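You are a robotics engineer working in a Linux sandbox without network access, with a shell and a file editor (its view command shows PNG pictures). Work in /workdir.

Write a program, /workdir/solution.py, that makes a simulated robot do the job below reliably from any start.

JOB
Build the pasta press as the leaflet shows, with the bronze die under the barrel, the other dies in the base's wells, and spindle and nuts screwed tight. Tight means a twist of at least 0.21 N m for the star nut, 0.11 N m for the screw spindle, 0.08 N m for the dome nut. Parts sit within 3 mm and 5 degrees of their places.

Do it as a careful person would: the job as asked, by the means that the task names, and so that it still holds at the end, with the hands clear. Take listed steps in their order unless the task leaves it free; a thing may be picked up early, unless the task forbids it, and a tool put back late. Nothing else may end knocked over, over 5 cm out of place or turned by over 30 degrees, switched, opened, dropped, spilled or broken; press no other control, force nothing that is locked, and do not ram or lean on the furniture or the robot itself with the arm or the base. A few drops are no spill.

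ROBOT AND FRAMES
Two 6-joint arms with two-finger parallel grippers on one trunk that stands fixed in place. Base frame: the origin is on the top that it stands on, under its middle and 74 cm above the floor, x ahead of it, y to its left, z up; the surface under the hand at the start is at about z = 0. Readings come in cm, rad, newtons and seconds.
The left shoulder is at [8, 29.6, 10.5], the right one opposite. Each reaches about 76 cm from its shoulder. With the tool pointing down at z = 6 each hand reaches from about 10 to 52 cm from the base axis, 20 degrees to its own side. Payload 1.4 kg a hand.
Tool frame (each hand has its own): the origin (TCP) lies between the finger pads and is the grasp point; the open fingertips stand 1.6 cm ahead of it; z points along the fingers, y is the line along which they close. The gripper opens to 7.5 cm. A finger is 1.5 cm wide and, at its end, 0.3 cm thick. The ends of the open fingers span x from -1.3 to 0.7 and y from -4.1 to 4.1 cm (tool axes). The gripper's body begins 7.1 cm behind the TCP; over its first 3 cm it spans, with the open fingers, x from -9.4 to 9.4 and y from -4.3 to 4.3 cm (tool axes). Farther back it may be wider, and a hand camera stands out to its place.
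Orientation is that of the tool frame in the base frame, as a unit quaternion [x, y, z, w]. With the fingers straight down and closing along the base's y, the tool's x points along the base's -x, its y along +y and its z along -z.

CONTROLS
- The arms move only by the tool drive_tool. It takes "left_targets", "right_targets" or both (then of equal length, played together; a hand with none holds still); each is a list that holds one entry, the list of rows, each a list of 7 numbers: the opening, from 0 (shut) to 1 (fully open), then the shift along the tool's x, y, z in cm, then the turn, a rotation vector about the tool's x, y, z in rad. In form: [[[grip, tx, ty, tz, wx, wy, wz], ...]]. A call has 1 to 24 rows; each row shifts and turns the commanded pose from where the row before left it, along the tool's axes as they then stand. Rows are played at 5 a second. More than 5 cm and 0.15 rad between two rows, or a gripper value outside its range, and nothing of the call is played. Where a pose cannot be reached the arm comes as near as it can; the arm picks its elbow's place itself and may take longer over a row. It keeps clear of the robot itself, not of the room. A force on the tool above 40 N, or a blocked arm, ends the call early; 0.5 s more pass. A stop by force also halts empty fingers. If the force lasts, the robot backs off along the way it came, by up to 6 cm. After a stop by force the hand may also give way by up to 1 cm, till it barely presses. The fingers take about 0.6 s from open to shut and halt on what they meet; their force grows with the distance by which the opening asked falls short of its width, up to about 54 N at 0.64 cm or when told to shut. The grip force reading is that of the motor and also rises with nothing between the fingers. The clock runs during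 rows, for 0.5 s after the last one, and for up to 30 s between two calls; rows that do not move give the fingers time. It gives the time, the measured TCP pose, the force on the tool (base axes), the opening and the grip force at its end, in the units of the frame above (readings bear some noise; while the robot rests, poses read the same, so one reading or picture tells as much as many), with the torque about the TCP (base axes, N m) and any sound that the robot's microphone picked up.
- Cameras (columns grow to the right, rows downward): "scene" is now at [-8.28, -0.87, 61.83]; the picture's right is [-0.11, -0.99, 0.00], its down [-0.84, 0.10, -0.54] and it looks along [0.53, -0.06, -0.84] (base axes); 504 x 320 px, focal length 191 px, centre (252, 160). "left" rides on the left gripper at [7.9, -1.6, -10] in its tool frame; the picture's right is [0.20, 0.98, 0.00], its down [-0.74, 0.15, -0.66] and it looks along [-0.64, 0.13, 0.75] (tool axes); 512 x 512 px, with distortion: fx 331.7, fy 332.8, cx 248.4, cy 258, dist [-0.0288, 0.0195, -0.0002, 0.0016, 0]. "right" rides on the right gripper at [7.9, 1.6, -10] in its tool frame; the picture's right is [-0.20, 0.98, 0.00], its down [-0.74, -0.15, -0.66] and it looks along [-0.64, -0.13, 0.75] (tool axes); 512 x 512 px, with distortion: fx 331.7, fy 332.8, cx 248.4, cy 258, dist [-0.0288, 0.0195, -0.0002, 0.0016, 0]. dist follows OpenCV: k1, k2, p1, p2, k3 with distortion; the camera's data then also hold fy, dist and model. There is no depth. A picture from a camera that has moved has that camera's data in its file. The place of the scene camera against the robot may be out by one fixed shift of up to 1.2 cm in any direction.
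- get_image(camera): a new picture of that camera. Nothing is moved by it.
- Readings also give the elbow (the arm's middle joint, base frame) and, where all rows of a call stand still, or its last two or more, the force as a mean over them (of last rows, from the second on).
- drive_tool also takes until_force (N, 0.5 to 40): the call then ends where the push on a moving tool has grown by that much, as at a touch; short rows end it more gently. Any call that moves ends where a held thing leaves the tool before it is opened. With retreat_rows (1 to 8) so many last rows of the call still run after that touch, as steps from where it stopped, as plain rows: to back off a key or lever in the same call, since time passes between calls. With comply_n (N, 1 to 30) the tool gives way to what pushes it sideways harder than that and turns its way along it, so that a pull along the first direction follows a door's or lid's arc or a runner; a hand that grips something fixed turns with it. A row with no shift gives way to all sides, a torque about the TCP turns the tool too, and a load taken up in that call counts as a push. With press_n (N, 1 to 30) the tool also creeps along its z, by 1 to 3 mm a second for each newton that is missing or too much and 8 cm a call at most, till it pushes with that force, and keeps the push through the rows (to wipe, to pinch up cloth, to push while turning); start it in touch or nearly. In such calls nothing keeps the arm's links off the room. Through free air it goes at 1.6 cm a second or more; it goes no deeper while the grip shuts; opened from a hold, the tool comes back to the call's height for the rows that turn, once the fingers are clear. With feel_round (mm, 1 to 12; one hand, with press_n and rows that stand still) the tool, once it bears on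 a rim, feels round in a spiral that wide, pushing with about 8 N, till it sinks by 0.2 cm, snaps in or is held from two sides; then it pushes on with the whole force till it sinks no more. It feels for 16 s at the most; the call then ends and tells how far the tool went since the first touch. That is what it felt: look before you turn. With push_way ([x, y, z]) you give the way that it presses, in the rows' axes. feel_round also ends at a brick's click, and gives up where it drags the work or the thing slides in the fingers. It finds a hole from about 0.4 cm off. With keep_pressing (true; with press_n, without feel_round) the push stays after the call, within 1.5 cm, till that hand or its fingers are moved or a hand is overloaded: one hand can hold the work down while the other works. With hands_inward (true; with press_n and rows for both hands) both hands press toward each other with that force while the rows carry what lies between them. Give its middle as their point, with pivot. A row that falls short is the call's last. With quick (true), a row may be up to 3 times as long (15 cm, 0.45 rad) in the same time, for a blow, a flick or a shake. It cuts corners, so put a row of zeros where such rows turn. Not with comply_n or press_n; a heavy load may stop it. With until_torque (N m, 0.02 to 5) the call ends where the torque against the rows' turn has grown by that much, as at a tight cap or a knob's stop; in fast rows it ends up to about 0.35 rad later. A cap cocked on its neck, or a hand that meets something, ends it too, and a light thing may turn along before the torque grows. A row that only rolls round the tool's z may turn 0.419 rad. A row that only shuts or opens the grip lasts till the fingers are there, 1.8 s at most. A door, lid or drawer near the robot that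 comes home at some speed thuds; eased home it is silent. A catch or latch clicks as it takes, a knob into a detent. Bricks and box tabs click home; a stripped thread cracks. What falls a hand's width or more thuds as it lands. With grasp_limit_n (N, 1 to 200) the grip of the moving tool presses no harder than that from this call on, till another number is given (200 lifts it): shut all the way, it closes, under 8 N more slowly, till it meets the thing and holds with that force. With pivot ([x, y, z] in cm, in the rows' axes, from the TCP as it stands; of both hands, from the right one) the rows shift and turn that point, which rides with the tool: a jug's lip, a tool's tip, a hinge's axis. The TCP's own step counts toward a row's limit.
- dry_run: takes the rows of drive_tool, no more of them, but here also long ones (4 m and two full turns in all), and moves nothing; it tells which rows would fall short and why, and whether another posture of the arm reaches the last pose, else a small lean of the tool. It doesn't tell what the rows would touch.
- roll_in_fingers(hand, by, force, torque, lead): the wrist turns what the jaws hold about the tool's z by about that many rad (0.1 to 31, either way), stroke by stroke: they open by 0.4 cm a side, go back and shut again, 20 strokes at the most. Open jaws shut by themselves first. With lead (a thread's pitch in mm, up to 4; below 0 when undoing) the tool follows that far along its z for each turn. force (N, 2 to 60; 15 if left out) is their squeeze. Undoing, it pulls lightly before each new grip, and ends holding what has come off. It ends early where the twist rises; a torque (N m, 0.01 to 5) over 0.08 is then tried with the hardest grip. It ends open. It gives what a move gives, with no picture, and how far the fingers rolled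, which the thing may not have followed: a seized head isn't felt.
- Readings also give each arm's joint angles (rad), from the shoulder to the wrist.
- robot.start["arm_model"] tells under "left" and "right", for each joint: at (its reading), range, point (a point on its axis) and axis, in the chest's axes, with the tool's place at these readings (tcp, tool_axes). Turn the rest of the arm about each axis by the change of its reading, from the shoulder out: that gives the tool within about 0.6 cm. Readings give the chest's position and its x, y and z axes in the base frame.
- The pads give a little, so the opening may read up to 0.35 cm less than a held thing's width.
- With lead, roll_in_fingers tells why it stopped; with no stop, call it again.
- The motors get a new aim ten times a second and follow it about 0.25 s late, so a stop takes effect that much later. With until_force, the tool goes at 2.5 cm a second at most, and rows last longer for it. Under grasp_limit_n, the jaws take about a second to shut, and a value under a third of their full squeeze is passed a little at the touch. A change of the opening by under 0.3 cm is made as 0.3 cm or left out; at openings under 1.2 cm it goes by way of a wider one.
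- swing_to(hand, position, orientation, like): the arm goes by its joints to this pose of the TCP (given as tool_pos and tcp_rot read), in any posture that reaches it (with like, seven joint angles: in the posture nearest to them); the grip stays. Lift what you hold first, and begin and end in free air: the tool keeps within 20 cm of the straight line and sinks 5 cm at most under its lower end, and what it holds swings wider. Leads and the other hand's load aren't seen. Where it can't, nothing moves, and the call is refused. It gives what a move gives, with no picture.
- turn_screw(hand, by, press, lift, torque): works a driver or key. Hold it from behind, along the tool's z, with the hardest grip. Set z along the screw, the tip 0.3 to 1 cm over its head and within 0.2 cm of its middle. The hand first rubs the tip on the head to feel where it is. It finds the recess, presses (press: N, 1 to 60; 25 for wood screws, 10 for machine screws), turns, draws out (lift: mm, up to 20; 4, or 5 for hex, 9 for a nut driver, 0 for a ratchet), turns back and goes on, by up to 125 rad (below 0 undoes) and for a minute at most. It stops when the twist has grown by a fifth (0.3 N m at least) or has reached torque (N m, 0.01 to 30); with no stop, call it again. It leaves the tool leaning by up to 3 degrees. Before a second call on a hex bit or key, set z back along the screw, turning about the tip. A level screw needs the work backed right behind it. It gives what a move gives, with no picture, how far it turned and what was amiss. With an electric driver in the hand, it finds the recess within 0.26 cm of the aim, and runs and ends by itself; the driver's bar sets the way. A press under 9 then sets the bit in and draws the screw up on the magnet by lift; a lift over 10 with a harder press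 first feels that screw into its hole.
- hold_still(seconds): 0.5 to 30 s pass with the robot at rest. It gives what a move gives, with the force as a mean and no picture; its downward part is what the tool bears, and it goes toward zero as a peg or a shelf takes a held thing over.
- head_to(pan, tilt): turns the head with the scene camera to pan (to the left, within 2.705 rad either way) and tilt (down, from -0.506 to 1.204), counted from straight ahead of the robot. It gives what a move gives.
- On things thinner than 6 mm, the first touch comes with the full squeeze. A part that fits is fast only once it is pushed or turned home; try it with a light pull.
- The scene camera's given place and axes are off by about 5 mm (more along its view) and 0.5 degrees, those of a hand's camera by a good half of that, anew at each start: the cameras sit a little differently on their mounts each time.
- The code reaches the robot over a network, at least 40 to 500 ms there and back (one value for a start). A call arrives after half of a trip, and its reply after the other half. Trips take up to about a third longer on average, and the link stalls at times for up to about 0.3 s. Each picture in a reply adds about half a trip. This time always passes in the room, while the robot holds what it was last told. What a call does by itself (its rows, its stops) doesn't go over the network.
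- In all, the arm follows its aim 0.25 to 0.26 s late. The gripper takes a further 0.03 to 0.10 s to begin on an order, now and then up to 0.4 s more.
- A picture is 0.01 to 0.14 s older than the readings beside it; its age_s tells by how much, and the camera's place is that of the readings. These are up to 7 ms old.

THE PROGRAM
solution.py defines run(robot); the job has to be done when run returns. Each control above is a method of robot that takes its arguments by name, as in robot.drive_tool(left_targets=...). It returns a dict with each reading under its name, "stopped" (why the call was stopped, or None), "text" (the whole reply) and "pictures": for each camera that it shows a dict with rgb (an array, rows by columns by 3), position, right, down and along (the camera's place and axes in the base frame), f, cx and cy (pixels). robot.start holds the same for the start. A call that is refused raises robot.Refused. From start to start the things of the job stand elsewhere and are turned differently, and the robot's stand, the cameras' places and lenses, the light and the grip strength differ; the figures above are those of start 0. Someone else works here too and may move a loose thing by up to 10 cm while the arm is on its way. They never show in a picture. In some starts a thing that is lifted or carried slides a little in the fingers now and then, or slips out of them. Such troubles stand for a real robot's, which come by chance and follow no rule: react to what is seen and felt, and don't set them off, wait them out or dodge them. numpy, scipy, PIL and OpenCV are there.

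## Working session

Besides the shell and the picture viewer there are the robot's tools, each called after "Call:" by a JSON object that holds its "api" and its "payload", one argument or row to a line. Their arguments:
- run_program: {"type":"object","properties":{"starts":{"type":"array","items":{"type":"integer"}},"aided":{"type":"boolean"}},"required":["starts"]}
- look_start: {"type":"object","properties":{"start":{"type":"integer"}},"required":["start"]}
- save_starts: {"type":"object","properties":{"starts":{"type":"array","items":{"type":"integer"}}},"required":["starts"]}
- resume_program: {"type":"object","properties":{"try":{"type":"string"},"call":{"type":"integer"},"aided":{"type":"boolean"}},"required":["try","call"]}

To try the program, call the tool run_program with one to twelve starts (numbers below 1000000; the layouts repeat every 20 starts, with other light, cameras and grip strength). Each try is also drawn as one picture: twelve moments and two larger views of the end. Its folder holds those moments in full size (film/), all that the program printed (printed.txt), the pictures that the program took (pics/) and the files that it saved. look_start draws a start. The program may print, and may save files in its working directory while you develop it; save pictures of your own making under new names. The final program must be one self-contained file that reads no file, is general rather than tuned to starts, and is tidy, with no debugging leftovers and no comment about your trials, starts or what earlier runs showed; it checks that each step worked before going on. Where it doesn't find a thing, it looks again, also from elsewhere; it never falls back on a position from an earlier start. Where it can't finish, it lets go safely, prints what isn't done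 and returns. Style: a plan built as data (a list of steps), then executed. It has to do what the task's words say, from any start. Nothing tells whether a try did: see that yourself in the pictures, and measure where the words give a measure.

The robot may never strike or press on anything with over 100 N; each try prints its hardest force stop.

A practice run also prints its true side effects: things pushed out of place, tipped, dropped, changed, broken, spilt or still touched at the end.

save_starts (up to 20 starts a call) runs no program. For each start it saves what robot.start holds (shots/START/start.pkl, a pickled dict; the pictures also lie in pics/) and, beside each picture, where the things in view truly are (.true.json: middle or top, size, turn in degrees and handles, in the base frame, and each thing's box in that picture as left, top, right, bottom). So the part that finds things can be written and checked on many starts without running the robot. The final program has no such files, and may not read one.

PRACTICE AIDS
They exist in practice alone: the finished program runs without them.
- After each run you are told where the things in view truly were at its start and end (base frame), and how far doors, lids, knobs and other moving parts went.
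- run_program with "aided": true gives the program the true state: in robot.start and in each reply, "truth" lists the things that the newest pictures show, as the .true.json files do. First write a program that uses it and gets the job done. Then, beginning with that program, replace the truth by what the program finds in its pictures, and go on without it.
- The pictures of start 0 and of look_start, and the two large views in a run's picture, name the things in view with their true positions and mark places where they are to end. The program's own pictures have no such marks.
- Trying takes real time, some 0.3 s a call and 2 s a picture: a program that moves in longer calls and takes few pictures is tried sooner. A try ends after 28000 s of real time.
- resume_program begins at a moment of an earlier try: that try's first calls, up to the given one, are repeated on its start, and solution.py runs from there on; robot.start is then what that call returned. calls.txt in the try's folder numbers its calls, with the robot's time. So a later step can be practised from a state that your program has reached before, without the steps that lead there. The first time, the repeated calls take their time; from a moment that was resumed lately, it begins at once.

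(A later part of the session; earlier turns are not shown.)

```bash
cd /workdir; cat src/80_job.py
```

```text
# ---------------------------------------------------------------- handling the parts

HOVER = 0.5  # how far above its entry a part is lined up
SLIP = np.array([0.12, 0.02, 0.12, 0.004, 0.03, 0.004])  # how a part may sit in the fingers, about the pad
SETTLED = np.array([0.07, 0.07, 0.05, 0.005, 0.005, 0.01])  # how a part lies on its seat
AIMS = [ORIGIN, ORIGIN, *0.11 * ring(5)[[0, 2, 4, 1, 3]]]  # at which a part is tried, from the middle of its entry


class Fitter(Scout):
    """Takes parts and puts them in their places."""

    def __init__(self, robot):
        super().__init__(robot)
        self.planner = Planner(self.world)
        self.grasp = None  # by which a part is held

    def seat(self, step, turn=0.0, height=0.0):
        """The pose of a part at a height above its seat."""
        return self.world.the(step.onto).pose @ shift(*step.seat) @ upright(z=height, yaw=turn)

    def miss(self, step, thing):
        """How far a part is from its seat: sideways, in height, and in tilt."""
        T = inv(self.seat(step)) @ thing.pose
        return norm(T[:2, 3]), T[2, 3], norm(T[:2, 2])

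    def height(self, step, thing):
        return self.miss(step, thing)[1]

    def tool(self, step, height, offset=ORIGIN):
        """The pose of the tool that holds its part at a height above the seat."""
        return shift(*offset) @ self.seat(step, self.grasp.turn, height) @ inv(self.grasp.arm.load.relative)

    # Taking and letting go.

    def hover(self, thing, grasp):
        """Brings the open hand over a thing and looks. Tells whether the grasp can still be had."""
        arm, heights, width = grasp.arm, (0, lift_for(thing)), opening(grasp, 0.8)
        low, high = (arm.reach(shift(z=height) @ thing.pose @ grasp.hold) for height in heights)
        self.go(arm, high, [low], width)
        thing.loosen(standing(thing.kind, 0.1, 0.02, 0))
        self.inspect([arm], thing)
        return self.planner.strain(arm, thing.pose @ grasp.hold, heights, width, self.world.obstacles([thing])) < np.inf

    def take(self, thing, grasp):
        """Comes down on a thing and shuts the fingers. From then on it rides with the hand, midway between them."""
        arm = grasp.arm

        def tool(height):
            return shift(z=height) @ thing.pose @ grasp.hold
        arm.slide(tool(lift_for(thing) - 1))
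        arm.slide(tool(1.0))
        arm.confirm()
        self.inspect([arm], thing)
        arm.approach(tool(0), [0.2, 0.2, 0.12])
        arm.confirm()
        arm.set_width(0)
        log('gripped', arm.width, 'off', twist(inv(tool(0)) @ arm.pose))  # DEBUG
        if abs(arm.width - grasp.width) > 0.6:
            self.world.forget(thing)
            raise Trouble(f'the fingers missed the {thing.name}')
        relative = inv(arm.pose) @ thing.pose
        thing.home, thing.thread = (thing.parent, thing.relative), None
        thing.put(arm, shift(y=-(relative @ grasp.hold @ PAD)[1, 3]) @ relative, np.zeros(6))
        arm.load, self.grasp = thing, grasp
        self.doubt_hold(SLIP + [0, 0.03, 0, 0.01, 0, 0.01])

    def doubt_hold(self, spread=SLIP):
        thing = self.grasp.arm.load
        thing.loosen(lever(inv(thing.relative) @ PAD, ORIGIN) @ np.diag(spread))

    def let_go(self, parent, relative, spread):
        arm, width = self.grasp.arm, opening(self.grasp, 0.4)
        arm.load.put(parent, relative, spread)
        arm.load = self.grasp = None
        arm.set_width(width)

    def set_down(self, spot):
        """Stands the held thing on the table."""
        arm, thing = self.grasp.arm, self.grasp.arm.load

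        def tool(height):
            return shift(z=height) @ spot @ inv(thing.relative)
        self.go(arm, arm.reach(tool(3)), [arm.reach(tool(0))])
        self.doubt_hold()
        self.glance([arm], thing)
        arm.slide(tool(0.8))
        arm.slide(tool(-0.1), step=0.3)
        self.let_go(None, upright(*thing.pose[:2, 3], 0, yaw_of(thing.pose)),
                    standing(thing.kind, 0.2, 0.03 * thing.kind.fold))
        self.inspect([arm], thing)

    def candidates(self, step):
        """The parts that a step may use: one that is at the press already, or else the loose ones."""
        loose = [thing for thing in self.world.things if thing.name == step.part and not thing.mounted]
        return [thing for thing in loose if thing.root.name == 'base'] or loose

    def fetch(self, step):
        """Ends with a part of this step in a hand that can put it in place."""
        for _ in range(6):
            _, thing, grasp, spot = self.planner.choose(step, self.candidates(step), self.seat(step))
            log('grasp', grasp.arm.name, grasp.cost, grasp.tilt, spot is not None)  # DEBUG
            if not self.hover(thing, grasp):
                continue
            lift, at_press = lift_for(thing), thing.root.name == 'base'
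            self.take(thing, grasp)
            if not at_press:
                grasp.arm.lift(lift, step=0.8)
            if spot is None:
                return
            try:
                self.set_down(spot @ upright(yaw=grasp.turn))
            except Blocked:
                self.set_down(self.planner.spot_for(grasp))
        raise Trouble(f'no hand gets hold of the {step.part}')

    # Fitting.

    def post_watcher(self, step, readings):
        """Brings the other hand to where it sees the part and its entry from the side. Returns the hands that look."""
        world, arm = self.world, self.grasp.arm
        watcher, skin = arm.partner, arm.load.kind.skin[arm.load.kind.skin[:, 2] < 2.5]
        points = apply(self.seat(step, self.grasp.turn, step.entry + HOVER),
                       np.concatenate([skin, skin[skin[:, 2] < 0.1] - [0, 0, HOVER + 0.3]]))
        middle = points.mean(0)
        own = (arm.chain(readings[0])[0] @ arm.camera.relative)[:3, 3] - middle

        def merit(eye):
            ray = eye - middle
            across = norm(np.cross(own / norm(own), ray / norm(ray)))
            return across ** 2 / norm(ray) * np.exp(-3 * (ray[2] / norm(ray) - 0.35) ** 2)
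        for ranges in ((18, 30), (22, 42)):
            with suppress(Blocked):
                post = world.vantage(watcher, points, ranges, merit, [arm.load, world.the(step.onto)], readings,
                                     lambda eye: arm.hides(points, eye, readings[0]))
                world.travel(watcher, post, FULL_WIDTH)
                return [arm, watcher]
        log('no watcher')  # DEBUG
        return [arm]

    def line_up(self, step, eyes, offset):
        """Brings the held part to just above its entry."""
        arm, thing, height = self.grasp.arm, self.grasp.arm.load, step.entry + HOVER
        self.doubt_hold()
        self.inspect(eyes, thing)
        for _ in range(3):
            if self.miss(step, thing)[2] > 0.04:
                arm.slide(self.tool(step, height + 1, offset), step=0.5)
            arm.approach(self.tool(step, height, offset), [0.08, 0.08, 0.2])
            self.inspect(eyes, thing)
            miss = twist(inv(shift(*offset) @ self.seat(step, self.grasp.turn, height)) @ thing.pose)
            log('miss', miss)  # DEBUG
            if norm(miss[:2]) < 0.1 and norm(miss[3:5]) < 0.02 and (thing.kind.fold != 2 or abs(miss[5]) < 0.01):
                break

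    def guided(self, step):
        """Whether the held part has gone onto or into its guide."""
        aside, height, _ = self.miss(step, self.grasp.arm.load)
        if height < step.entry - 0.55:
            return aside < 2
        return aside < 0.15 and height < ((step.short + step.entry) / 2 if step.pitch else step.short + 0.28)

    def present(self, step):
        """Carries the held part to its entry and starts it there. Returns the hands that look at it."""
        arm, thing, turn = self.grasp.arm, self.grasp.arm.load, self.grasp.turn
        busy = [arm.reach(self.tool(step, height)) for height in step.heights[::-1]]
        if step.pitch:
            busy += [arm.solve(self.seat(step, turn - size, step.short) @ inv(thing.relative)) for size in (0.5, 1.0)]
        busy = [q for q in busy if q is not None]
        self.go(arm, busy[0], busy)
        eyes = self.post_watcher(step, busy)
        depth = max(step.entry - 0.9, step.end)
        for offset in AIMS:
            self.line_up(step, eyes, offset)
            arm.lift(depth - self.height(step, thing), step=0.25)
            log('in', self.height(step, thing) - depth)  # DEBUG
            if self.height(step, thing) > max(depth + 0.25, step.short + 0.1):
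                arm.wiggle(0.25)
                log('wiggled', self.height(step, thing) - depth)  # DEBUG
            self.doubt_hold()
            self.inspect(eyes, thing)
            log('seen', twist(inv(self.seat(step, turn, depth)) @ thing.pose))  # DEBUG
            if self.guided(step):
                return eyes
        raise Trouble(f'the {thing.name} does not go in')

    def lower(self, step):
        """Slides the held part down its guide, to where it is let go or its thread takes."""
        arm, thing = self.grasp.arm, self.grasp.arm.load
        if arm.adrift:  # a stop has left it cocked
            arm.slide(self.tool(step, self.height(step, thing) + 0.2) @ shift(z=-0.2), step=0.3)
            arm.realign()
        if self.height(step, thing) > step.end + 1.1:
            top, bottom = (self.tool(step, height) @ shift(z=-step.draw)
                           for height in (self.height(step, thing) - 0.5, step.end + 0.6))
            arm.follow(arm.line(0.6, top, bottom), until_force=15)
        if self.height(step, thing) > step.end + 0.2:
            arm.slide(self.tool(step, step.end), step=0.3)
        if self.height(step, thing) > step.short + 0.4:
            arm.wiggle(0.2)
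        log('down', twist(inv(self.seat(step, self.grasp.turn, step.short)) @ thing.pose))  # DEBUG
        if self.height(step, thing) > step.short + 0.7:
            raise Trouble(f'the {thing.name} sticks on its way down')

    def seated(self, step, thing):
        aside, height, tilt = self.miss(step, thing)
        return aside < 0.27 and abs(height) < 0.3 and tilt < 0.075

    def mount(self, step, thing):
        """Notes that a part is in its place for good."""
        place = inv(self.world.the(step.onto).pose) @ thing.pose
        thing.put(self.world.the(step.onto), upright(*place[:2, 3], step.seat[2], yaw_of(place)),
                  standing(thing.kind, 0.04, 0.005))
        thing.mounted = True
        self.world.the('base').loosen(standing(KINDS['base'], 0.03, 0.003, 0))

    def bring(self, step):
        """Ends with a part held at the end of its guide. Returns the hands that look at it."""
        if not self.grasp:
            self.fetch(step)
        eyes = [self.grasp.arm] if self.guided(step) else self.present(step)
        self.lower(step)
        return eyes

    def insert(self, step):
        """Does a step without a thread."""
        placed = [thing for thing in self.candidates(step) if not self.grasp and self.seated(step, thing)]
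        if not placed:
            eyes = self.bring(step)
            arm, placed = self.grasp.arm, [self.grasp.arm.load]
            in_place = self.world.the(step.onto), shift(*step.seat) @ upright(yaw=self.grasp.turn), SETTLED
            self.let_go(*in_place)
            self.world.back_off(arm)
            self.inspect(eyes, placed[0])
            log('check', np.array(self.miss(step, placed[0])))  # DEBUG
            if not self.seated(step, placed[0]):
                placed[0].put(*in_place)
                self.world.forget(placed[0])  # so that it is looked at afresh, from elsewhere
                raise Trouble(f'the {step.part} does not seem to sit right')
        self.mount(step, placed[0])


# ---------------------------------------------------------------- screwing

SWIFT, BRISK, GENTLE = 0.32, 0.25, 0.1  # turns for each row


def eased(count):
    """Shares of a way, up to 1, for a move that takes count rows at full speed, but starts and ends gently."""
    steps = np.array([0.5] + [1] * int(count) + [0.5])
    return np.cumsum(steps) / steps.sum()


class Screwer(Fitter):
    """Turns threaded parts by strokes: the whole hand swings round the thread's axis."""

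    def arc(self, step, stroke, height, turns):
        """The joint readings for some turns of a stroke."""
        return [stroke.arm.reach(self.seat(step, turn, height) @ stroke.hold) for turn in turns]

    def turned(self, step, stroke):
        """How far the hand has come in a stroke."""
        middle = self.seat(step, stroke.start - stroke.size / 2)
        return stroke.size / 2 - yaw_of(inv(middle) @ stroke.arm.pose @ inv(stroke.hold))

    def twist_felt(self, step, arm):
        """The twist about the thread's axis as last read, with the arm's own friction."""
        return arm.torque[2] + np.cross((arm.pose - self.seat(step))[:3, 3] / 100, arm.force)[2]

    def swing_back(self, step, stroke, height):
        """Swings the open fingers back past the start of a stroke and up to it, so that the arm has no slack."""
        arm, size = stroke.arm, self.turned(step, stroke) + RUN_UP
        turns = np.append(RUN_UP - size * (1 - eased(abs(size) / SWIFT)), RUN_UP * np.array([1, 0.5, 0]))
        path = [arm.goal] + self.arc(step, stroke, height, stroke.start + turns)
        arm.follow(path, [stroke.opening / FULL_WIDTH] * len(path), quick=True)
        arm.trim = arm.trim + 0.6 * (arm.goal - arm.q)

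    def seize(self, thing, arm):
        """Shuts the fingers on a part that stands on its thread."""
        arm.follow([arm.goal], [0.0])
        if arm.width > thing.kind.grips[0].width + 0.4:
            arm.set_width(0)
        if abs(arm.width - thing.kind.grips[0].width) > 0.7:
            self.world.forget(thing)
            raise Trouble(f'the fingers missed the {thing.name}')

    def twist_on(self, step, stroke, height, brisk):
        """Turns the part in the fingers through a stroke. Tells whether its twist ended that."""
        turns = stroke.start - stroke.size * eased(stroke.size / (BRISK if brisk else GENTLE))
        try:
            stroke.arm.follow(self.arc(step, stroke, height, turns), quick=bool(brisk),
                              until_torque=0.36 if brisk else 0.24)
        except Halted:
            return True
        return False

    def tighten(self, step, stroke, height, idle):
        """Turns on by little steps till the twist is well over tight, or stays over it while the fingers slip.

        Tells whether it came to that.
        """
        done, spare = self.turned(step, stroke), [0.0] * 4
        for turn in np.arange(done + 0.02, min(done + 0.6, stroke.size + OVERRUN), 0.02):
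            if turn > done + 0.3 and max(spare[-2:]) < 0:
                break
            stroke.arm.follow(self.arc(step, stroke, height, [stroke.start - turn] * 2))
            spare.append(self.twist_felt(step, stroke.arm) - idle - step.tight)
            log('   more', np.degrees(self.turned(step, stroke) - done), self.twist_felt(step, stroke.arm), idle)  # DEBUG
            if spare[-1] > 0.14 and spare[-2] > 0 or min(spare[-4:]) > 0.07:
                return True
        return False

    def reckon(self, step, thing, stroke):
        """Notes how far a stroke has brought a part down its thread."""
        turned = self.turned(step, stroke)
        thing.thread -= step.advance(turned)
        thing.put(self.world.the(step.onto), shift(*step.seat) @ upright(z=max(thing.thread, 0), yaw=stroke.start - turned),
                  standing(thing.kind, 0.03, 0.3, 0.08))

    def start_thread(self, step):
        """Sets a part on its thread and turns it as far as the hand that has brought it can. Returns part and hand."""
        eyes = self.bring(step)
        arm, thing = self.grasp.arm, self.grasp.arm.load
        stroke = Stroke(arm, inv(thing.relative), 0.0, self.grasp.turn, min(self.grasp.swing, 1.0))
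        self.twist_on(step, stroke, step.end, brisk=False)
        self.let_go(None, thing.pose, np.zeros(6))
        thing.thread = step.short
        self.reckon(step, thing, stroke)
        self.inspect(eyes, thing)
        log('started', np.array(self.miss(step, thing)))  # DEBUG
        return thing, arm

    def run_down(self, step, thing, stroke):
        """Screws a part on, stroke by stroke; some may be lost to slipping. Tells whether it got tight."""
        world, arm, frictions, lead = self.world, stroke.arm, [0.12], step.advance(stroke.size)
        for count in range(int((2 * max(thing.thread, 0) + 3 * step.pitch) / lead)):
            height = max(thing.thread, 0)
            if arm.adrift or count % 6 == 0:
                arm.set_width(stroke.opening)
            if arm.adrift:
                arm.realign()
            if count % 6 == 0:
                world.study([world.look(arm)], [other for other in world.near(thing.middle, 9) if other is not thing])
            self.swing_back(step, stroke, height)
            self.seize(thing, arm)
            stopped = self.twist_on(step, stroke, height, brisk=height > lead + 0.3 * step.pitch)
            log('   turned', count, stopped, np.degrees(self.turned(step, stroke)), thing.thread, self.twist_felt(step, arm), arm.width)  # DEBUG
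            frictions += [] if stopped else [self.twist_felt(step, arm)]
            tight = stopped and self.tighten(step, stroke, height, np.clip(np.median(frictions), 0.08, 0.25))
            self.reckon(step, thing, stroke)
            if tight:
                return True
        return False

    def screw(self, step):
        """Does a step with a thread."""
        begun = [thing for thing in self.candidates(step) if thing.thread is not None and thing.root.name == 'base']
        thing, arm = (begun[0], None) if begun else self.start_thread(step)
        stroke = self.planner.stroke(thing, self.seat(step), (0, step.short), arm)
        log('stroke', stroke.arm.name, np.degrees(np.arccos(-stroke.hold[2, 2])), np.degrees(stroke.size), stroke.opening)  # DEBUG
        busy = self.arc(step, stroke, max(thing.thread, 0), stroke.start - np.linspace(0, stroke.size, 6))
        self.go(stroke.arm, busy[0], busy, stroke.opening)
        tight = self.run_down(step, thing, stroke)
        stroke.arm.set_width(stroke.opening)
        self.world.back_off(stroke.arm)
        self.glance([stroke.arm], thing)
        log('check', np.array(self.miss(step, thing)), thing.thread)  # DEBUG
        height = self.height(step, thing)
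        if not tight:
            thing.thread = height if height < step.short - 0.15 else None  # or it has never caught the thread
            raise Trouble(f'the {thing.name} does not get tight')
        if height > 0.35:
            raise Trouble(f'the {thing.name} binds before it is down')
        self.mount(step, thing)


# ---------------------------------------------------------------- the whole job

TRIES = 6


class Job(Screwer):
    """Carries out steps, and sets right what goes wrong in them."""

    def persist(self, task, action, remedy=lambda failures: None):
        """Does something, and after each failure a remedy and the same again."""
        for failures in range(TRIES):
            try:
                if failures:
                    remedy(failures)
                return action()
            except (Trouble, self.world.robot.Refused) as trouble:
                print(f'{task}: {trouble}')
                log('TROUBLE', trouble)  # DEBUG
                self.planner.blame()
        raise Trouble(f'{task} failed {TRIES} times')

    def begin(self):
        for arm in self.world.arms:
            with suppress(Halted):
                arm.rise()
        self.persist('finding the parts', self.survey)

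    def do(self, step):
        action = self.screw if step.pitch else self.insert
        self.persist(f'fitting the {step.part}', lambda: action(step), lambda failures: self.recover(step, failures))

    def free_fingers(self, step):
        """Opens fingers that are shut on nothing or on a part of the press, and takes note of a part that has fallen."""
        if self.grasp:
            arm, thing = self.grasp.arm, self.grasp.arm.load
            arm.set_width(0)
            if arm.width < self.grasp.width - 0.7:
                self.let_go(*self.landing(step, thing), standing(thing.kind, 0.2))
                thing.lost = True
        for arm in self.world.arms:
            if arm.grip == 0 and not arm.load:
                arm.set_width(min(arm.width + 1.6, FULL_WIDTH))

    def landing(self, step, thing):
        """The parent and the pose that a part most likely has once it has fallen from where it was held."""
        parent, relative = thing.home
        if self.miss(step, thing)[0] < 0.6:
            height = step.short if step.pitch else 0.0
            return self.world.the(step.onto), shift(*step.seat) @ upright(z=height, yaw=self.grasp.turn)
        if parent and norm((parent.pose @ relative - thing.pose)[:2, 3]) < 2:
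            return parent, relative
        return None, upright(*thing.pose[:2, 3], 0, yaw_of(thing.pose))

    def recover(self, step, failures):
        """Makes ready for another try: looks at everything anew, and gives up a hold that has not served."""
        self.free_fingers(step)
        if self.grasp and self.guided(step):
            return
        if not self.grasp and failures > 1:
            for thing in self.candidates(step):
                self.peer(thing.middle)
        self.search()
        if self.grasp and failures > 1 and self.grasp.arm.load.kind.stands:
            self.set_down(self.planner.spot_for(self.grasp))

    def withdraw(self, step):
        """Lets go of whatever is held and takes the hands away."""
        self.free_fingers(step)
        if self.grasp and self.guided(step):
            self.let_go(*self.landing(step, self.grasp.arm.load), np.zeros(6))
        elif self.grasp:
            self.set_down(self.planner.spot_for(self.grasp))
        self.park_both()


def run(robot):
    job, done = Job(robot), 0
    try:
        job.begin()
        for step in PLAN:
            log('STEP', done, step.part)  # DEBUG
            job.do(step)
            done += 1
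        print('The press is built.')
    except Trouble as trouble:
        print(f'Stopped, as {trouble}. Not done:', ', '.join(step.part for step in PLAN[done:]))
    try:
        job.persist('taking the hands away', lambda: job.withdraw(PLAN[min(done, len(PLAN) - 1)]))
    except Trouble:
        print('The hands are not clear.')
```

```bash
cd /workdir; cat src/70_planner.py; cat src/20_parts.py; cat src/25_plan.py
```

```text
# ---------------------------------------------------------------- choosing grasps

# hold is the tool's pose in the thing's frame; turn is the thing's turn at the place where it goes,
# and swing is how far it can be screwed in from there.
Grasp = namedtuple('Grasp', 'cost arm tilt width hold turn swing')
# spot is the pose on the table by way of which the thing has to go, if any.
Plan = namedtuple('Plan', 'cost thing grasp spot')
# A stroke turns a thing clockwise, by size, from the turn start.
Stroke = namedtuple('Stroke', 'arm hold opening start size')
TURNING = (1.7, 1.3, 0.9)  # the room beside a thing for each finger, as the hand swings back round it
RUN_UP, OVERRUN = 0.06, 0.04  # by which a hand may swing past the start and the end of a stroke
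AWKWARD = 3.5  # the cost of a grasp above which a way round is sought
TURNS = np.radians(np.arange(0, 360, 10))
TABLE_TILTS = (30, 40, 47, 20, 10, 0, -10, -20, -30, -40)  # for a thing that only moves about the table


def hold_for(kind, tilt, grip):
    height = kind.tips + 0.65 * np.cos(np.radians(tilt)) + 0.68 * np.sin(np.radians(abs(tilt)))
    return aim((grip.x, grip.y, height), grip.azimuth, tilt) @ inv(PAD)


def end_turns(kind):
    """The turns with which a kind of thing may be put at a place."""
    return (0, np.pi) if kind.fold == 2 else TURNS


def lift_for(thing):
    """How far above its grasp a hand first comes to a thing."""
    return 2.0 if thing.root.name == 'base' else max(5.0, thing.kind.height - thing.kind.tips + 1.5)


def opening(grip, room):
    return min(FULL_WIDTH, grip.width + 2 * room)


class Planner:
    """Finds the arm and the grasp by which a thing gets from where it is to a place."""

    def __init__(self, world):
        self.world = world
        self.chosen, self.failed = [], []  # each grasp as its thing, arm and tilt
        self.shyness = 0.0                 # of the arms' roots; it grows with each failure

    def blame(self):
        """Makes the grasp that was chosen last, and its arm, less welcome for that thing."""
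        self.failed += self.chosen

    def strain(self, arm, tool, heights, width, obstacles, limit=np.inf):
        """How awkward a tool pose is at these heights above it; infinite if it cannot be had."""
        readings = [arm.solve(shift(z=height) @ tool) for height in heights]
        least = min(leeway(q) for q in readings)
        if least < 0.06:
            return np.inf
        cost = np.exp(-least / 0.1) + 0.25 * (readings[0][4] - np.pi / 2) ** 2 + 0.05 * readings[0][5] ** 2
        crowding = 0.0
        for q in readings:
            if cost + crowding >= limit:
                return np.inf
            body = arm.body(q, width, loaded=False)
            gaps = body.gaps(obstacles)
            if min(gaps.min(), body.elbow_room) < 0.03:
                return np.inf
            guard = guard_room(arm.side, q, width, arm.partner.rest, np.sign(readings[0] - readings[-1]))
            if guard < -0.3:
                return np.inf
            folded = AWKWARD + 1 - 3 * body.elbow_room if body.elbow_room < 0.5 else 0.0
            guarded = 3 * np.exp((self.shyness - guard) / 0.45)
            crowding = max(crowding, 1.2 * np.exp(-gaps[1:] / 0.45).sum() + guarded + folded)
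        return cost + crowding

    def best_turn(self, arm, place, hold, turns, heights, width, obstacles):
        """The least strain of a hold over some turns of a place about its own axis, and that turn."""
        best = (np.inf, 0.0)
        for turn in turns:
            tool = place @ upright(yaw=turn) @ hold
            best = min(best, (self.strain(arm, tool, heights, width, obstacles, best[0]), turn))
        return best

    def swing(self, arm, place, hold, heights, width, obstacles):
        """The widest range of turns through which a hold can screw a thing: its start and its size."""
        turns = np.radians(np.arange(0, 360, 6))
        free = [self.strain(arm, place @ upright(yaw=turn) @ hold, heights, width, obstacles, 2.4) < 2.4
                for turn in turns]
        runs = [(np.roll(free, -k - 1)[::-1].tolist() + [False]).index(False) for k in range(len(turns))]
        return turns[np.argmax(runs)] - RUN_UP, (max(runs) - 1) * turns[1] - RUN_UP - OVERRUN

    def stroke(self, thing, place, heights, at_hand):
        """The best way to screw a thing that stands on its thread, if need be with the arm that is not at hand."""
        kind, obstacles, strokes = thing.kind, self.world.obstacles([thing]), []
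        for arm in self.world.arms:
            for tilt in (40, 50, 60, 30, 70):
                hold = hold_for(kind, tilt, kind.grips[0])
                for width in (opening(kind.grips[0], room) for room in TURNING):
                    strokes.append(Stroke(arm, hold, width, *self.swing(arm, place, hold, heights, width, obstacles)))
        best = max(strokes, key=lambda way: min(way.size, 2.1) + 0.25 * (way.arm is at_hand) + 0.12 * way.opening)
        if best.size < 0.3:
            raise Trouble(f'no hand can turn the {thing.name}')
        return best

    def direct(self, thing, source, place, heights, screwed=False):
        """The best grasp that takes a thing at source and lowers it to place from these heights, or None."""
        kind, obstacles = thing.kind, self.world.obstacles([thing])
        turns = TURNS[::len(TURNS) // kind.fold] if kind.fold else TURNS
        best, size = Grasp(np.inf, *[None] * 6), 0.0
        tilts, grips = (TABLE_TILTS, kind.grips + kind.spare) if place[2, 3] < 0.5 else (kind.tilts, kind.grips)
        off_table = shift(z=max(0.15 - kind.tips - source[2, 3], 0))
        for rank, tilt in enumerate(tilts):
            for arm in self.world.arms:
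                for grip in grips:
                    hold = off_table @ hold_for(kind, tilt, grip)
                    cost = 0.12 * rank + grip.cost
                    cost += sum(0.3 + 0.3 * (failed[2] == tilt) for failed in self.failed if failed[:2] == (thing, arm))
                    if cost < best.cost:
                        strain, taken = self.best_turn(arm, source, hold, turns, (0, lift_for(thing)),
                                                       opening(grip, 0.8), obstacles)
                        cost += strain
                    if cost >= best.cost:
                        continue
                    if screwed:
                        put, size = self.swing(arm, place, hold, heights, opening(grip, 0.4), obstacles)
                        cost += 1.5 / size if size > 0.6 else np.inf
                    else:
                        strain, put = self.best_turn(arm, place, hold, end_turns(kind), heights,
                                                     opening(grip, 0.4), obstacles)
                        cost += strain
                    if cost < best.cost:
                        best = Grasp(cost, arm, tilt, grip.width, upright(yaw=taken) @ hold, put - taken, size)
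        return best if best.arm else None

    def free_spots(self, thing):
        """Poses on the table, round about the press, at which a thing has room; the best first."""
        base, obstacles, kind = self.world.the('base').pose, self.world.obstacles([thing]), thing.kind
        yaws = TURNS[:18:3] if kind.fold == 2 else [0.0]
        outline = np.vstack([kind.skin[kind.skin[:, 2] < 1], ORIGIN]) + [0, 0, 0.5]
        spots = [upright(*apply(base, (x, y, 0))[:2], yaw=yaw)
                 for x in range(-24, 13, 4) for y in range(-42, 43, 4) for yaw in yaws]
        room = np.array([obstacles.gaps(np.insert(apply(spot, outline), 3, 0, 1)).min() for spot in spots])
        worth = np.minimum(room, 7) - 0.3 * norm(np.array(spots)[:, :2, 3] - [24, 0])
        return [spots[k] for k in np.argsort(-worth) if room[k] > 1.5][:20 * len(yaws)]

    def staged(self, thing, place, heights, screwed):
        """A plan that puts a thing down where another grasp can take it on to place."""
        best, spots = Plan(np.inf, thing, None, None), self.free_spots(thing)
        for rank, spot in enumerate(spots):
            second = self.direct(thing, spot, place, heights, screwed)
            first = second and second.cost < best.cost and self.direct(thing, thing.pose, spot, (0, 3))
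            if first and first.cost + second.cost < best.cost:
                best = Plan(first.cost + second.cost, thing, first, spot)
            if best.cost < 2.5 + 7 * rank / len(spots):
                break
        return best

    def choose(self, step, things, place):
        """The best plan that brings one of these things to the place of a step."""
        if not things:
            raise Trouble(f'the {step.part} is missing')
        self.shyness = 0.4 * sum(failed[0] in things for failed in self.failed)
        grasps = [self.direct(thing, thing.pose, place, step.heights, step.pitch > 0) for thing in things]
        plans = [Plan(grasp.cost if grasp else np.inf, thing, grasp, None) for thing, grasp in zip(things, grasps)]
        if min(plan.cost for plan in plans) > AWKWARD:
            plans += [self.staged(thing, place, step.heights, step.pitch > 0) for thing in things
                      if thing.kind.stands and thing.root.name != 'base']
        best = min(plans, key=lambda plan: plan.cost + (plan.spot is not None))
        if not best.grasp:
            raise Trouble(f'no hand can bring the {step.part} to its place')
        self.chosen = [(best.thing, best.grasp.arm, best.grasp.tilt)]
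        return best

    def spot_for(self, grasp):
        """A pose on the table to which a hand can bring what it holds."""
        arm, thing, obstacles = grasp.arm, grasp.arm.load, self.world.obstacles()
        for spot in self.free_spots(thing):
            strain, turn = self.best_turn(arm, spot, inv(thing.relative), end_turns(thing.kind), (0.6, 3),
                                          opening(grasp, 0.4), obstacles)
            if strain < 2.4:
                return spot @ upright(yaw=turn)
        raise Trouble(f'no place to put the {thing.name} down')


# ---------------------------------------------------------------- the parts

# The width between the fingers, their place on the thing, the tool's azimuth in degrees, and how unwelcome it is.
Grip = namedtuple('Grip', 'width x y azimuth cost', defaults=(0.0, 0.0, 0.0, 0.0))


@dataclass(frozen=True, eq=False)
class Kind:
    """A kind of thing. Its frame lies in the middle of its underside."""
    shape: tuple
    fold: int = 0       # how often it repeats in a full turn; 0 if it is round
    colour: str = ''
    grips: tuple = ()
    tips: float = 0.0   # height of the fingertips over its underside, when it is held
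    tilts: tuple = ()   # of the tool, in degrees, the best first
    spare: tuple = ()   # grips that serve only to move it about the table
    lines: tuple = ()   # what shows of it, where its shape only keeps room for it
    stands: bool = True  # on the bare table

    @cached_property
    def core(self):
        """Points at which its colour is read."""
        if self.lines:
            return np.concatenate([np.linspace(a, b, 8)[1:-1] for a, b in np.linspace(SHEET[:2], SHEET[:1:-1], 7)[1:-1]])
        s = self.shape[0]
        size = [0.75 * s.a, 0.75 * s.b, 0] if s.form == 'box' else (s.a + s.b) / 2 if s.b else 0.7 * s.a
        return ring(12) * size + [s.x, s.y, 0.3 * s.z0 + 0.7 * s.z1]

    @cached_property
    def skin(self):
        return skin(self.shape)

    @cached_property
    def height(self):
        return max(s.z1 for s in self.shape)

    @cached_property
    def size(self):
        return round(np.hypot(self.radius, self.height / 2))

    @cached_property
    def radius(self):
        return max(np.hypot(abs(s.x) + s.a, abs(s.y) + s.b) if s.form == 'box' else np.hypot(s.x, s.y) + s.a
                   for s in self.shape)


BOTH = (1, -1)
ROD = 6.2
WELL_X, WELL_Y = -7.4, 3.6
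DIE = (tube(2.39, 0, 1.23), tube(2.25, 0.5, 1.38))
SHEET = ((0, 21, 0), (0, -21, 0), (15.2, -21, 25.8), (15.2, 21, 25.8))  # the corners of the leaning leaflet

# The square root of the light that a colour gives back, against that of the table.
TINTS = {'red': (0.77, 0.24, 0.17), 'brass': (0.7, 0.55, 0.22), 'bronze': (0.78, 0.5, 0.19), 'steel': (0.83, 0.75, 0.65),
         'white': (1.17, 1.18, 1.18), 'black': (0.27, 0.26, 0.26), 'wood': (0.84, 0.68, 0.49), 'paper': (1.0, 1.0, 1.0)}


def ears(height):
    """The two rounded ends that go over the rods."""
    return tuple(solid for s in BOTH for solid in (tube(1.5, 0, height, y=s * ROD), mark(0.46, height, y=s * ROD)))


KINDS = {
    # The base's frame lies between its rods, with x toward its back.
    'base': Kind((box(7.62, 8.35, 0.35, 1.78, x=-3.0),)
                 + tuple(tube(0.39, 1.78, 21.4, y=s * ROD) for s in BOTH)
                 + tuple(tube(2.86, 1.78, 2.2, 2.48, WELL_X, s * WELL_Y) for s in BOTH), 1, 'red'),
    # The rack's frame lies in the middle of its row of pillars.
    'rack': Kind((box(5.7, 10.75, 0.05, 0.8, x=-3.5), tube(1.5, 0.8, 3.8, x=-6.5, y=-5.5),
                  box(1.75, 0.5, 0.8, 1.6, -6.2, 8.25), box(1.75, 0.5, 0.8, 1.6, -6.2, 2.75)), 1, 'wood'),
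    'white die': Kind(DIE, 0, 'white', (Grip(4.8),), 0.4, (20, 30, 10, 40, 0)),
    'steel die': Kind(DIE, 0, 'steel', (Grip(4.8),), 0.4, (20, 30, 10, 40, 0)),
    'bronze die': Kind(DIE, 0, 'bronze', (Grip(4.8),), 0.6, (30, 40, 20, 45, 10, 0)),
    'short pillar': Kind((tube(1.0, 0, 5.5, 0.46),), 0, 'steel', (Grip(2.0),), 3.8, (62, 60, 58, 35, 20, 5)),
    'long pillar': Kind((tube(1.0, 0, 9.5, 0.46),), 0, 'steel', (Grip(2.0),), 5.2, (55, 60, 50, 40, 30)),
    # The plate is pinched by the wall of its ring, so that the hand stays in front of the rods.
    'die plate': Kind((tube(3.56, 0, 1.38, 2.45), tube(2.5, 0, 0.85, 1.98))
                      + tuple(box(1.5, 1.6, 0, 1.38, y=s * 4.6) for s in BOTH) + ears(1.38),
                      2, 'red', tuple(Grip(1.56, -2.78 * np.sin(np.radians(a)), s * 2.78 * np.cos(np.radians(a)), s * a)
                                      for a in (40, 48) for s in BOTH), 0.25, (45, 40, 47, 30, 15, 0)),
    'barrel': Kind((tube(2.85, 0, 6.2, 2.53),), 0, 'brass', (Grip(5.7),), 3.2, (45, 50, 55, 35, 20)),
    'piston': Kind((tube(2.41, 0, 1.9), tube(0.9, 1.9, 4.97)), 0, 'white', (Grip(1.7),), 3.5, (30, 35, 25, 40)),
    'crosshead': Kind((box(1.5, ROD, 0, 1.6), tube(2.0, 0, 1.6), tube(1.48, 1.6, 2.1, 0.79)) + ears(1.6),
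                      2, 'red', tuple(Grip(3.9, azimuth=a) for a in (90, 78, 102)), 0.35, (42, 47, 35, 20, 10, 0),
                      tuple(Grip(3.0, 0, y, 90, 0.1 * abs(y)) for y in (-3.5, 3.5, -5.2, 5.2))),
    'washer': Kind((tube(1.15, 0, 0.4, 0.46),), 0, 'brass', (Grip(2.4),), -0.35, (35, 40, 30, 45)),
    'star nut': Kind((tube(1.33, 0.69, 2.0, 0.43), tube(0.89, 0, 0.69))
                     + tuple(tube(0.56, 0.69, 2.0, x=x, y=y) for y, x, _ in 1.16 * ring(6)),
                     6, 'black', (Grip(2.9, azimuth=30),), 0.55, (35, 40, 30, 45, 20, 10, 0),
                     tuple(Grip(3.25, azimuth=a, cost=1.5) for a in (0, 10, 20, 40, 50))),
    'spindle': Kind((tube(1.6, 5.55, 8.4), tube(0.42, 0, 0.4), tube(0.58, 0.4, 5.55), tube(0.48, 8.4, 10.65),
                     tube(0.3, 10.65, 11.9)), 0, 'steel', (Grip(3.2),), 5.7, (50, 55, 45, 60), stands=False),
    'wheel': Kind((tube(4.5, 0, 0.95, 3.48, form='torus'), tube(1.2, 0, 2.4, 0.5)),
                  0, 'black', (Grip(2.4),), 1.1, (47, 44, 50, 35, 20, 10)),
    'dome nut': Kind((tube(1.26, 0, 1.1), tube(1.15, 1.1, 2.05, form='dome')),
                     0, 'brass', (Grip(2.5),), 0.25, (45, 42, 35, 20, 10)),
    'leaflet': Kind(tuple(box(8.5 - 0.95 * k, 21, 3.25 * k, 3.25 * (k + 1), x=8 + 0.95 * k) for k in range(8)), 1, 'paper',
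                    lines=tuple(Solid('line', *p, *q) for p, q in zip(SHEET, SHEET[1:] + SHEET[:1]))),
}

ON_TABLE = ('leaflet', 'rack', 'base', 'die plate', 'crosshead', 'wheel', 'barrel', 'piston',
            'white die', 'steel die', 'bronze die', 'star nut', 'star nut', 'dome nut')
# What stands on the rack: kind and place.
RACK = (('long pillar', 0, 8.25, 0.8), ('short pillar', 0, 2.75, 0.8),
        ('long pillar', 0, -2.75, 0.8), ('short pillar', 0, -8.25, 0.8),
        ('washer', -6.2, 8.25, 1.6), ('washer', -6.2, 2.75, 1.6), ('spindle', -6.5, -5.5, 0.8))

# The robot's own fixed parts: the camera's mast, which leans back, and the feet of the arms.
MAST = (tube(5, 0, 4), tube(2.8, 0, 10), tube(2.6, 10, 19, x=-1.6), tube(3.2, 19, 28, x=-4.5), tube(6, 28, 55, x=-8))
STAND = MAST[:4] + tuple(solid for s in BOTH for solid in (
    box(3.7, 10.1, 0, 0.6, 6, s * 30), box(3.7, 3.7, 0, 7, 6, s * 30), tube(4.8, 7, 14, x=6, y=s * 30)))
# The robot keeps the hands off the mast, and out of these solids round an arm's foot, shoulder (two) and upper arm.
GUARDS = (box(3.5, 10.1, 0, 6.5), box(3.1, 5.35, 6, 11, x=-0.3), tube(5.9, 9.4, 10.8, x=2), box(3.3, 3.3, -3.3, 29))
FEET = tuple(GUARDS[0]._replace(x=6, y=s * 30) for s in BOTH)
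SOLE = box(2.0, 15, 0, 5.5)  # a hand's camera needs this much room at the ends of a foot


# ---------------------------------------------------------------- the leaflet

@dataclass(frozen=True)
class Step:
    part: str
    onto: str           # the thing in whose frame the seat is given
    seat: tuple
    entry: float        # how far above its seat the part meets what guides it
    short: float = 0.0  # how far above its seat it is let go, or its thread takes
    pitch: float = 0.0  # of that thread
    tight: float = 0.0  # the twist that it is to have, N m
    draw: float = 0.0   # how far the hand holds back on the way down, as a long bore that is pushed ahead wedges

    @property
    def heights(self):
        """Heights above the seat at which the hand has to be free."""
        return np.linspace(self.short, self.entry + 1.5, 2 + int(self.entry / 3))

    @property
    def end(self):
        """The height to which the part is lowered. It is pressed on, unless it is to drop the last bit."""
        return self.short - 0.25 if self.pitch or not self.short else self.short

    def advance(self, turn):
        """How far down its thread a turn brings the part."""
        return self.pitch * turn / (2 * np.pi)


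PLAN = [
    Step('white die', 'base', (WELL_X, WELL_Y, 1.8), 0.4, short=0.25),
    Step('steel die', 'base', (WELL_X, -WELL_Y, 1.8), 0.4, short=0.25),
    Step('short pillar', 'base', (0, -ROD, 1.8), 19.8, draw=0.35),
    Step('short pillar', 'base', (0, ROD, 1.8), 19.8, draw=0.35),
    Step('die plate', 'base', (0, 0, 7.3), 14.3),
    Step('bronze die', 'die plate', (0, 0, 0.85), 0.55, short=0.2),
    Step('barrel', 'base', (0, 0, 8.7), 0.85, short=0.2),
    Step('piston', 'barrel', (0, 0, 0.85), 5.35, short=0.4),
    Step('long pillar', 'base', (0, -ROD, 8.7), 12.9, draw=0.35),
    Step('long pillar', 'base', (0, ROD, 8.7), 12.9, draw=0.35),
    Step('crosshead', 'base', (0, 0, 18.2), 3.4),
    Step('washer', 'base', (0, -ROD, 19.8), 1.8, short=0.6),
    Step('washer', 'base', (0, ROD, 19.8), 1.8, short=0.6),
    Step('star nut', 'base', (0, -ROD, 20.2), 1.4, short=0.7, pitch=0.125, tight=0.21),
    Step('star nut', 'base', (0, ROD, 20.2), 1.4, short=0.7, pitch=0.125, tight=0.21),
    Step('spindle', 'crosshead', (0, 0, -3.35), 5.45, short=1.08, pitch=0.175, tight=0.11),
    Step('wheel', 'spindle', (0, 0, 8.45), 3.45),
    Step('dome nut', 'spindle', (0, 0, 11.0), 0.9, short=0.63, pitch=0.1, tight=0.08),
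]
```

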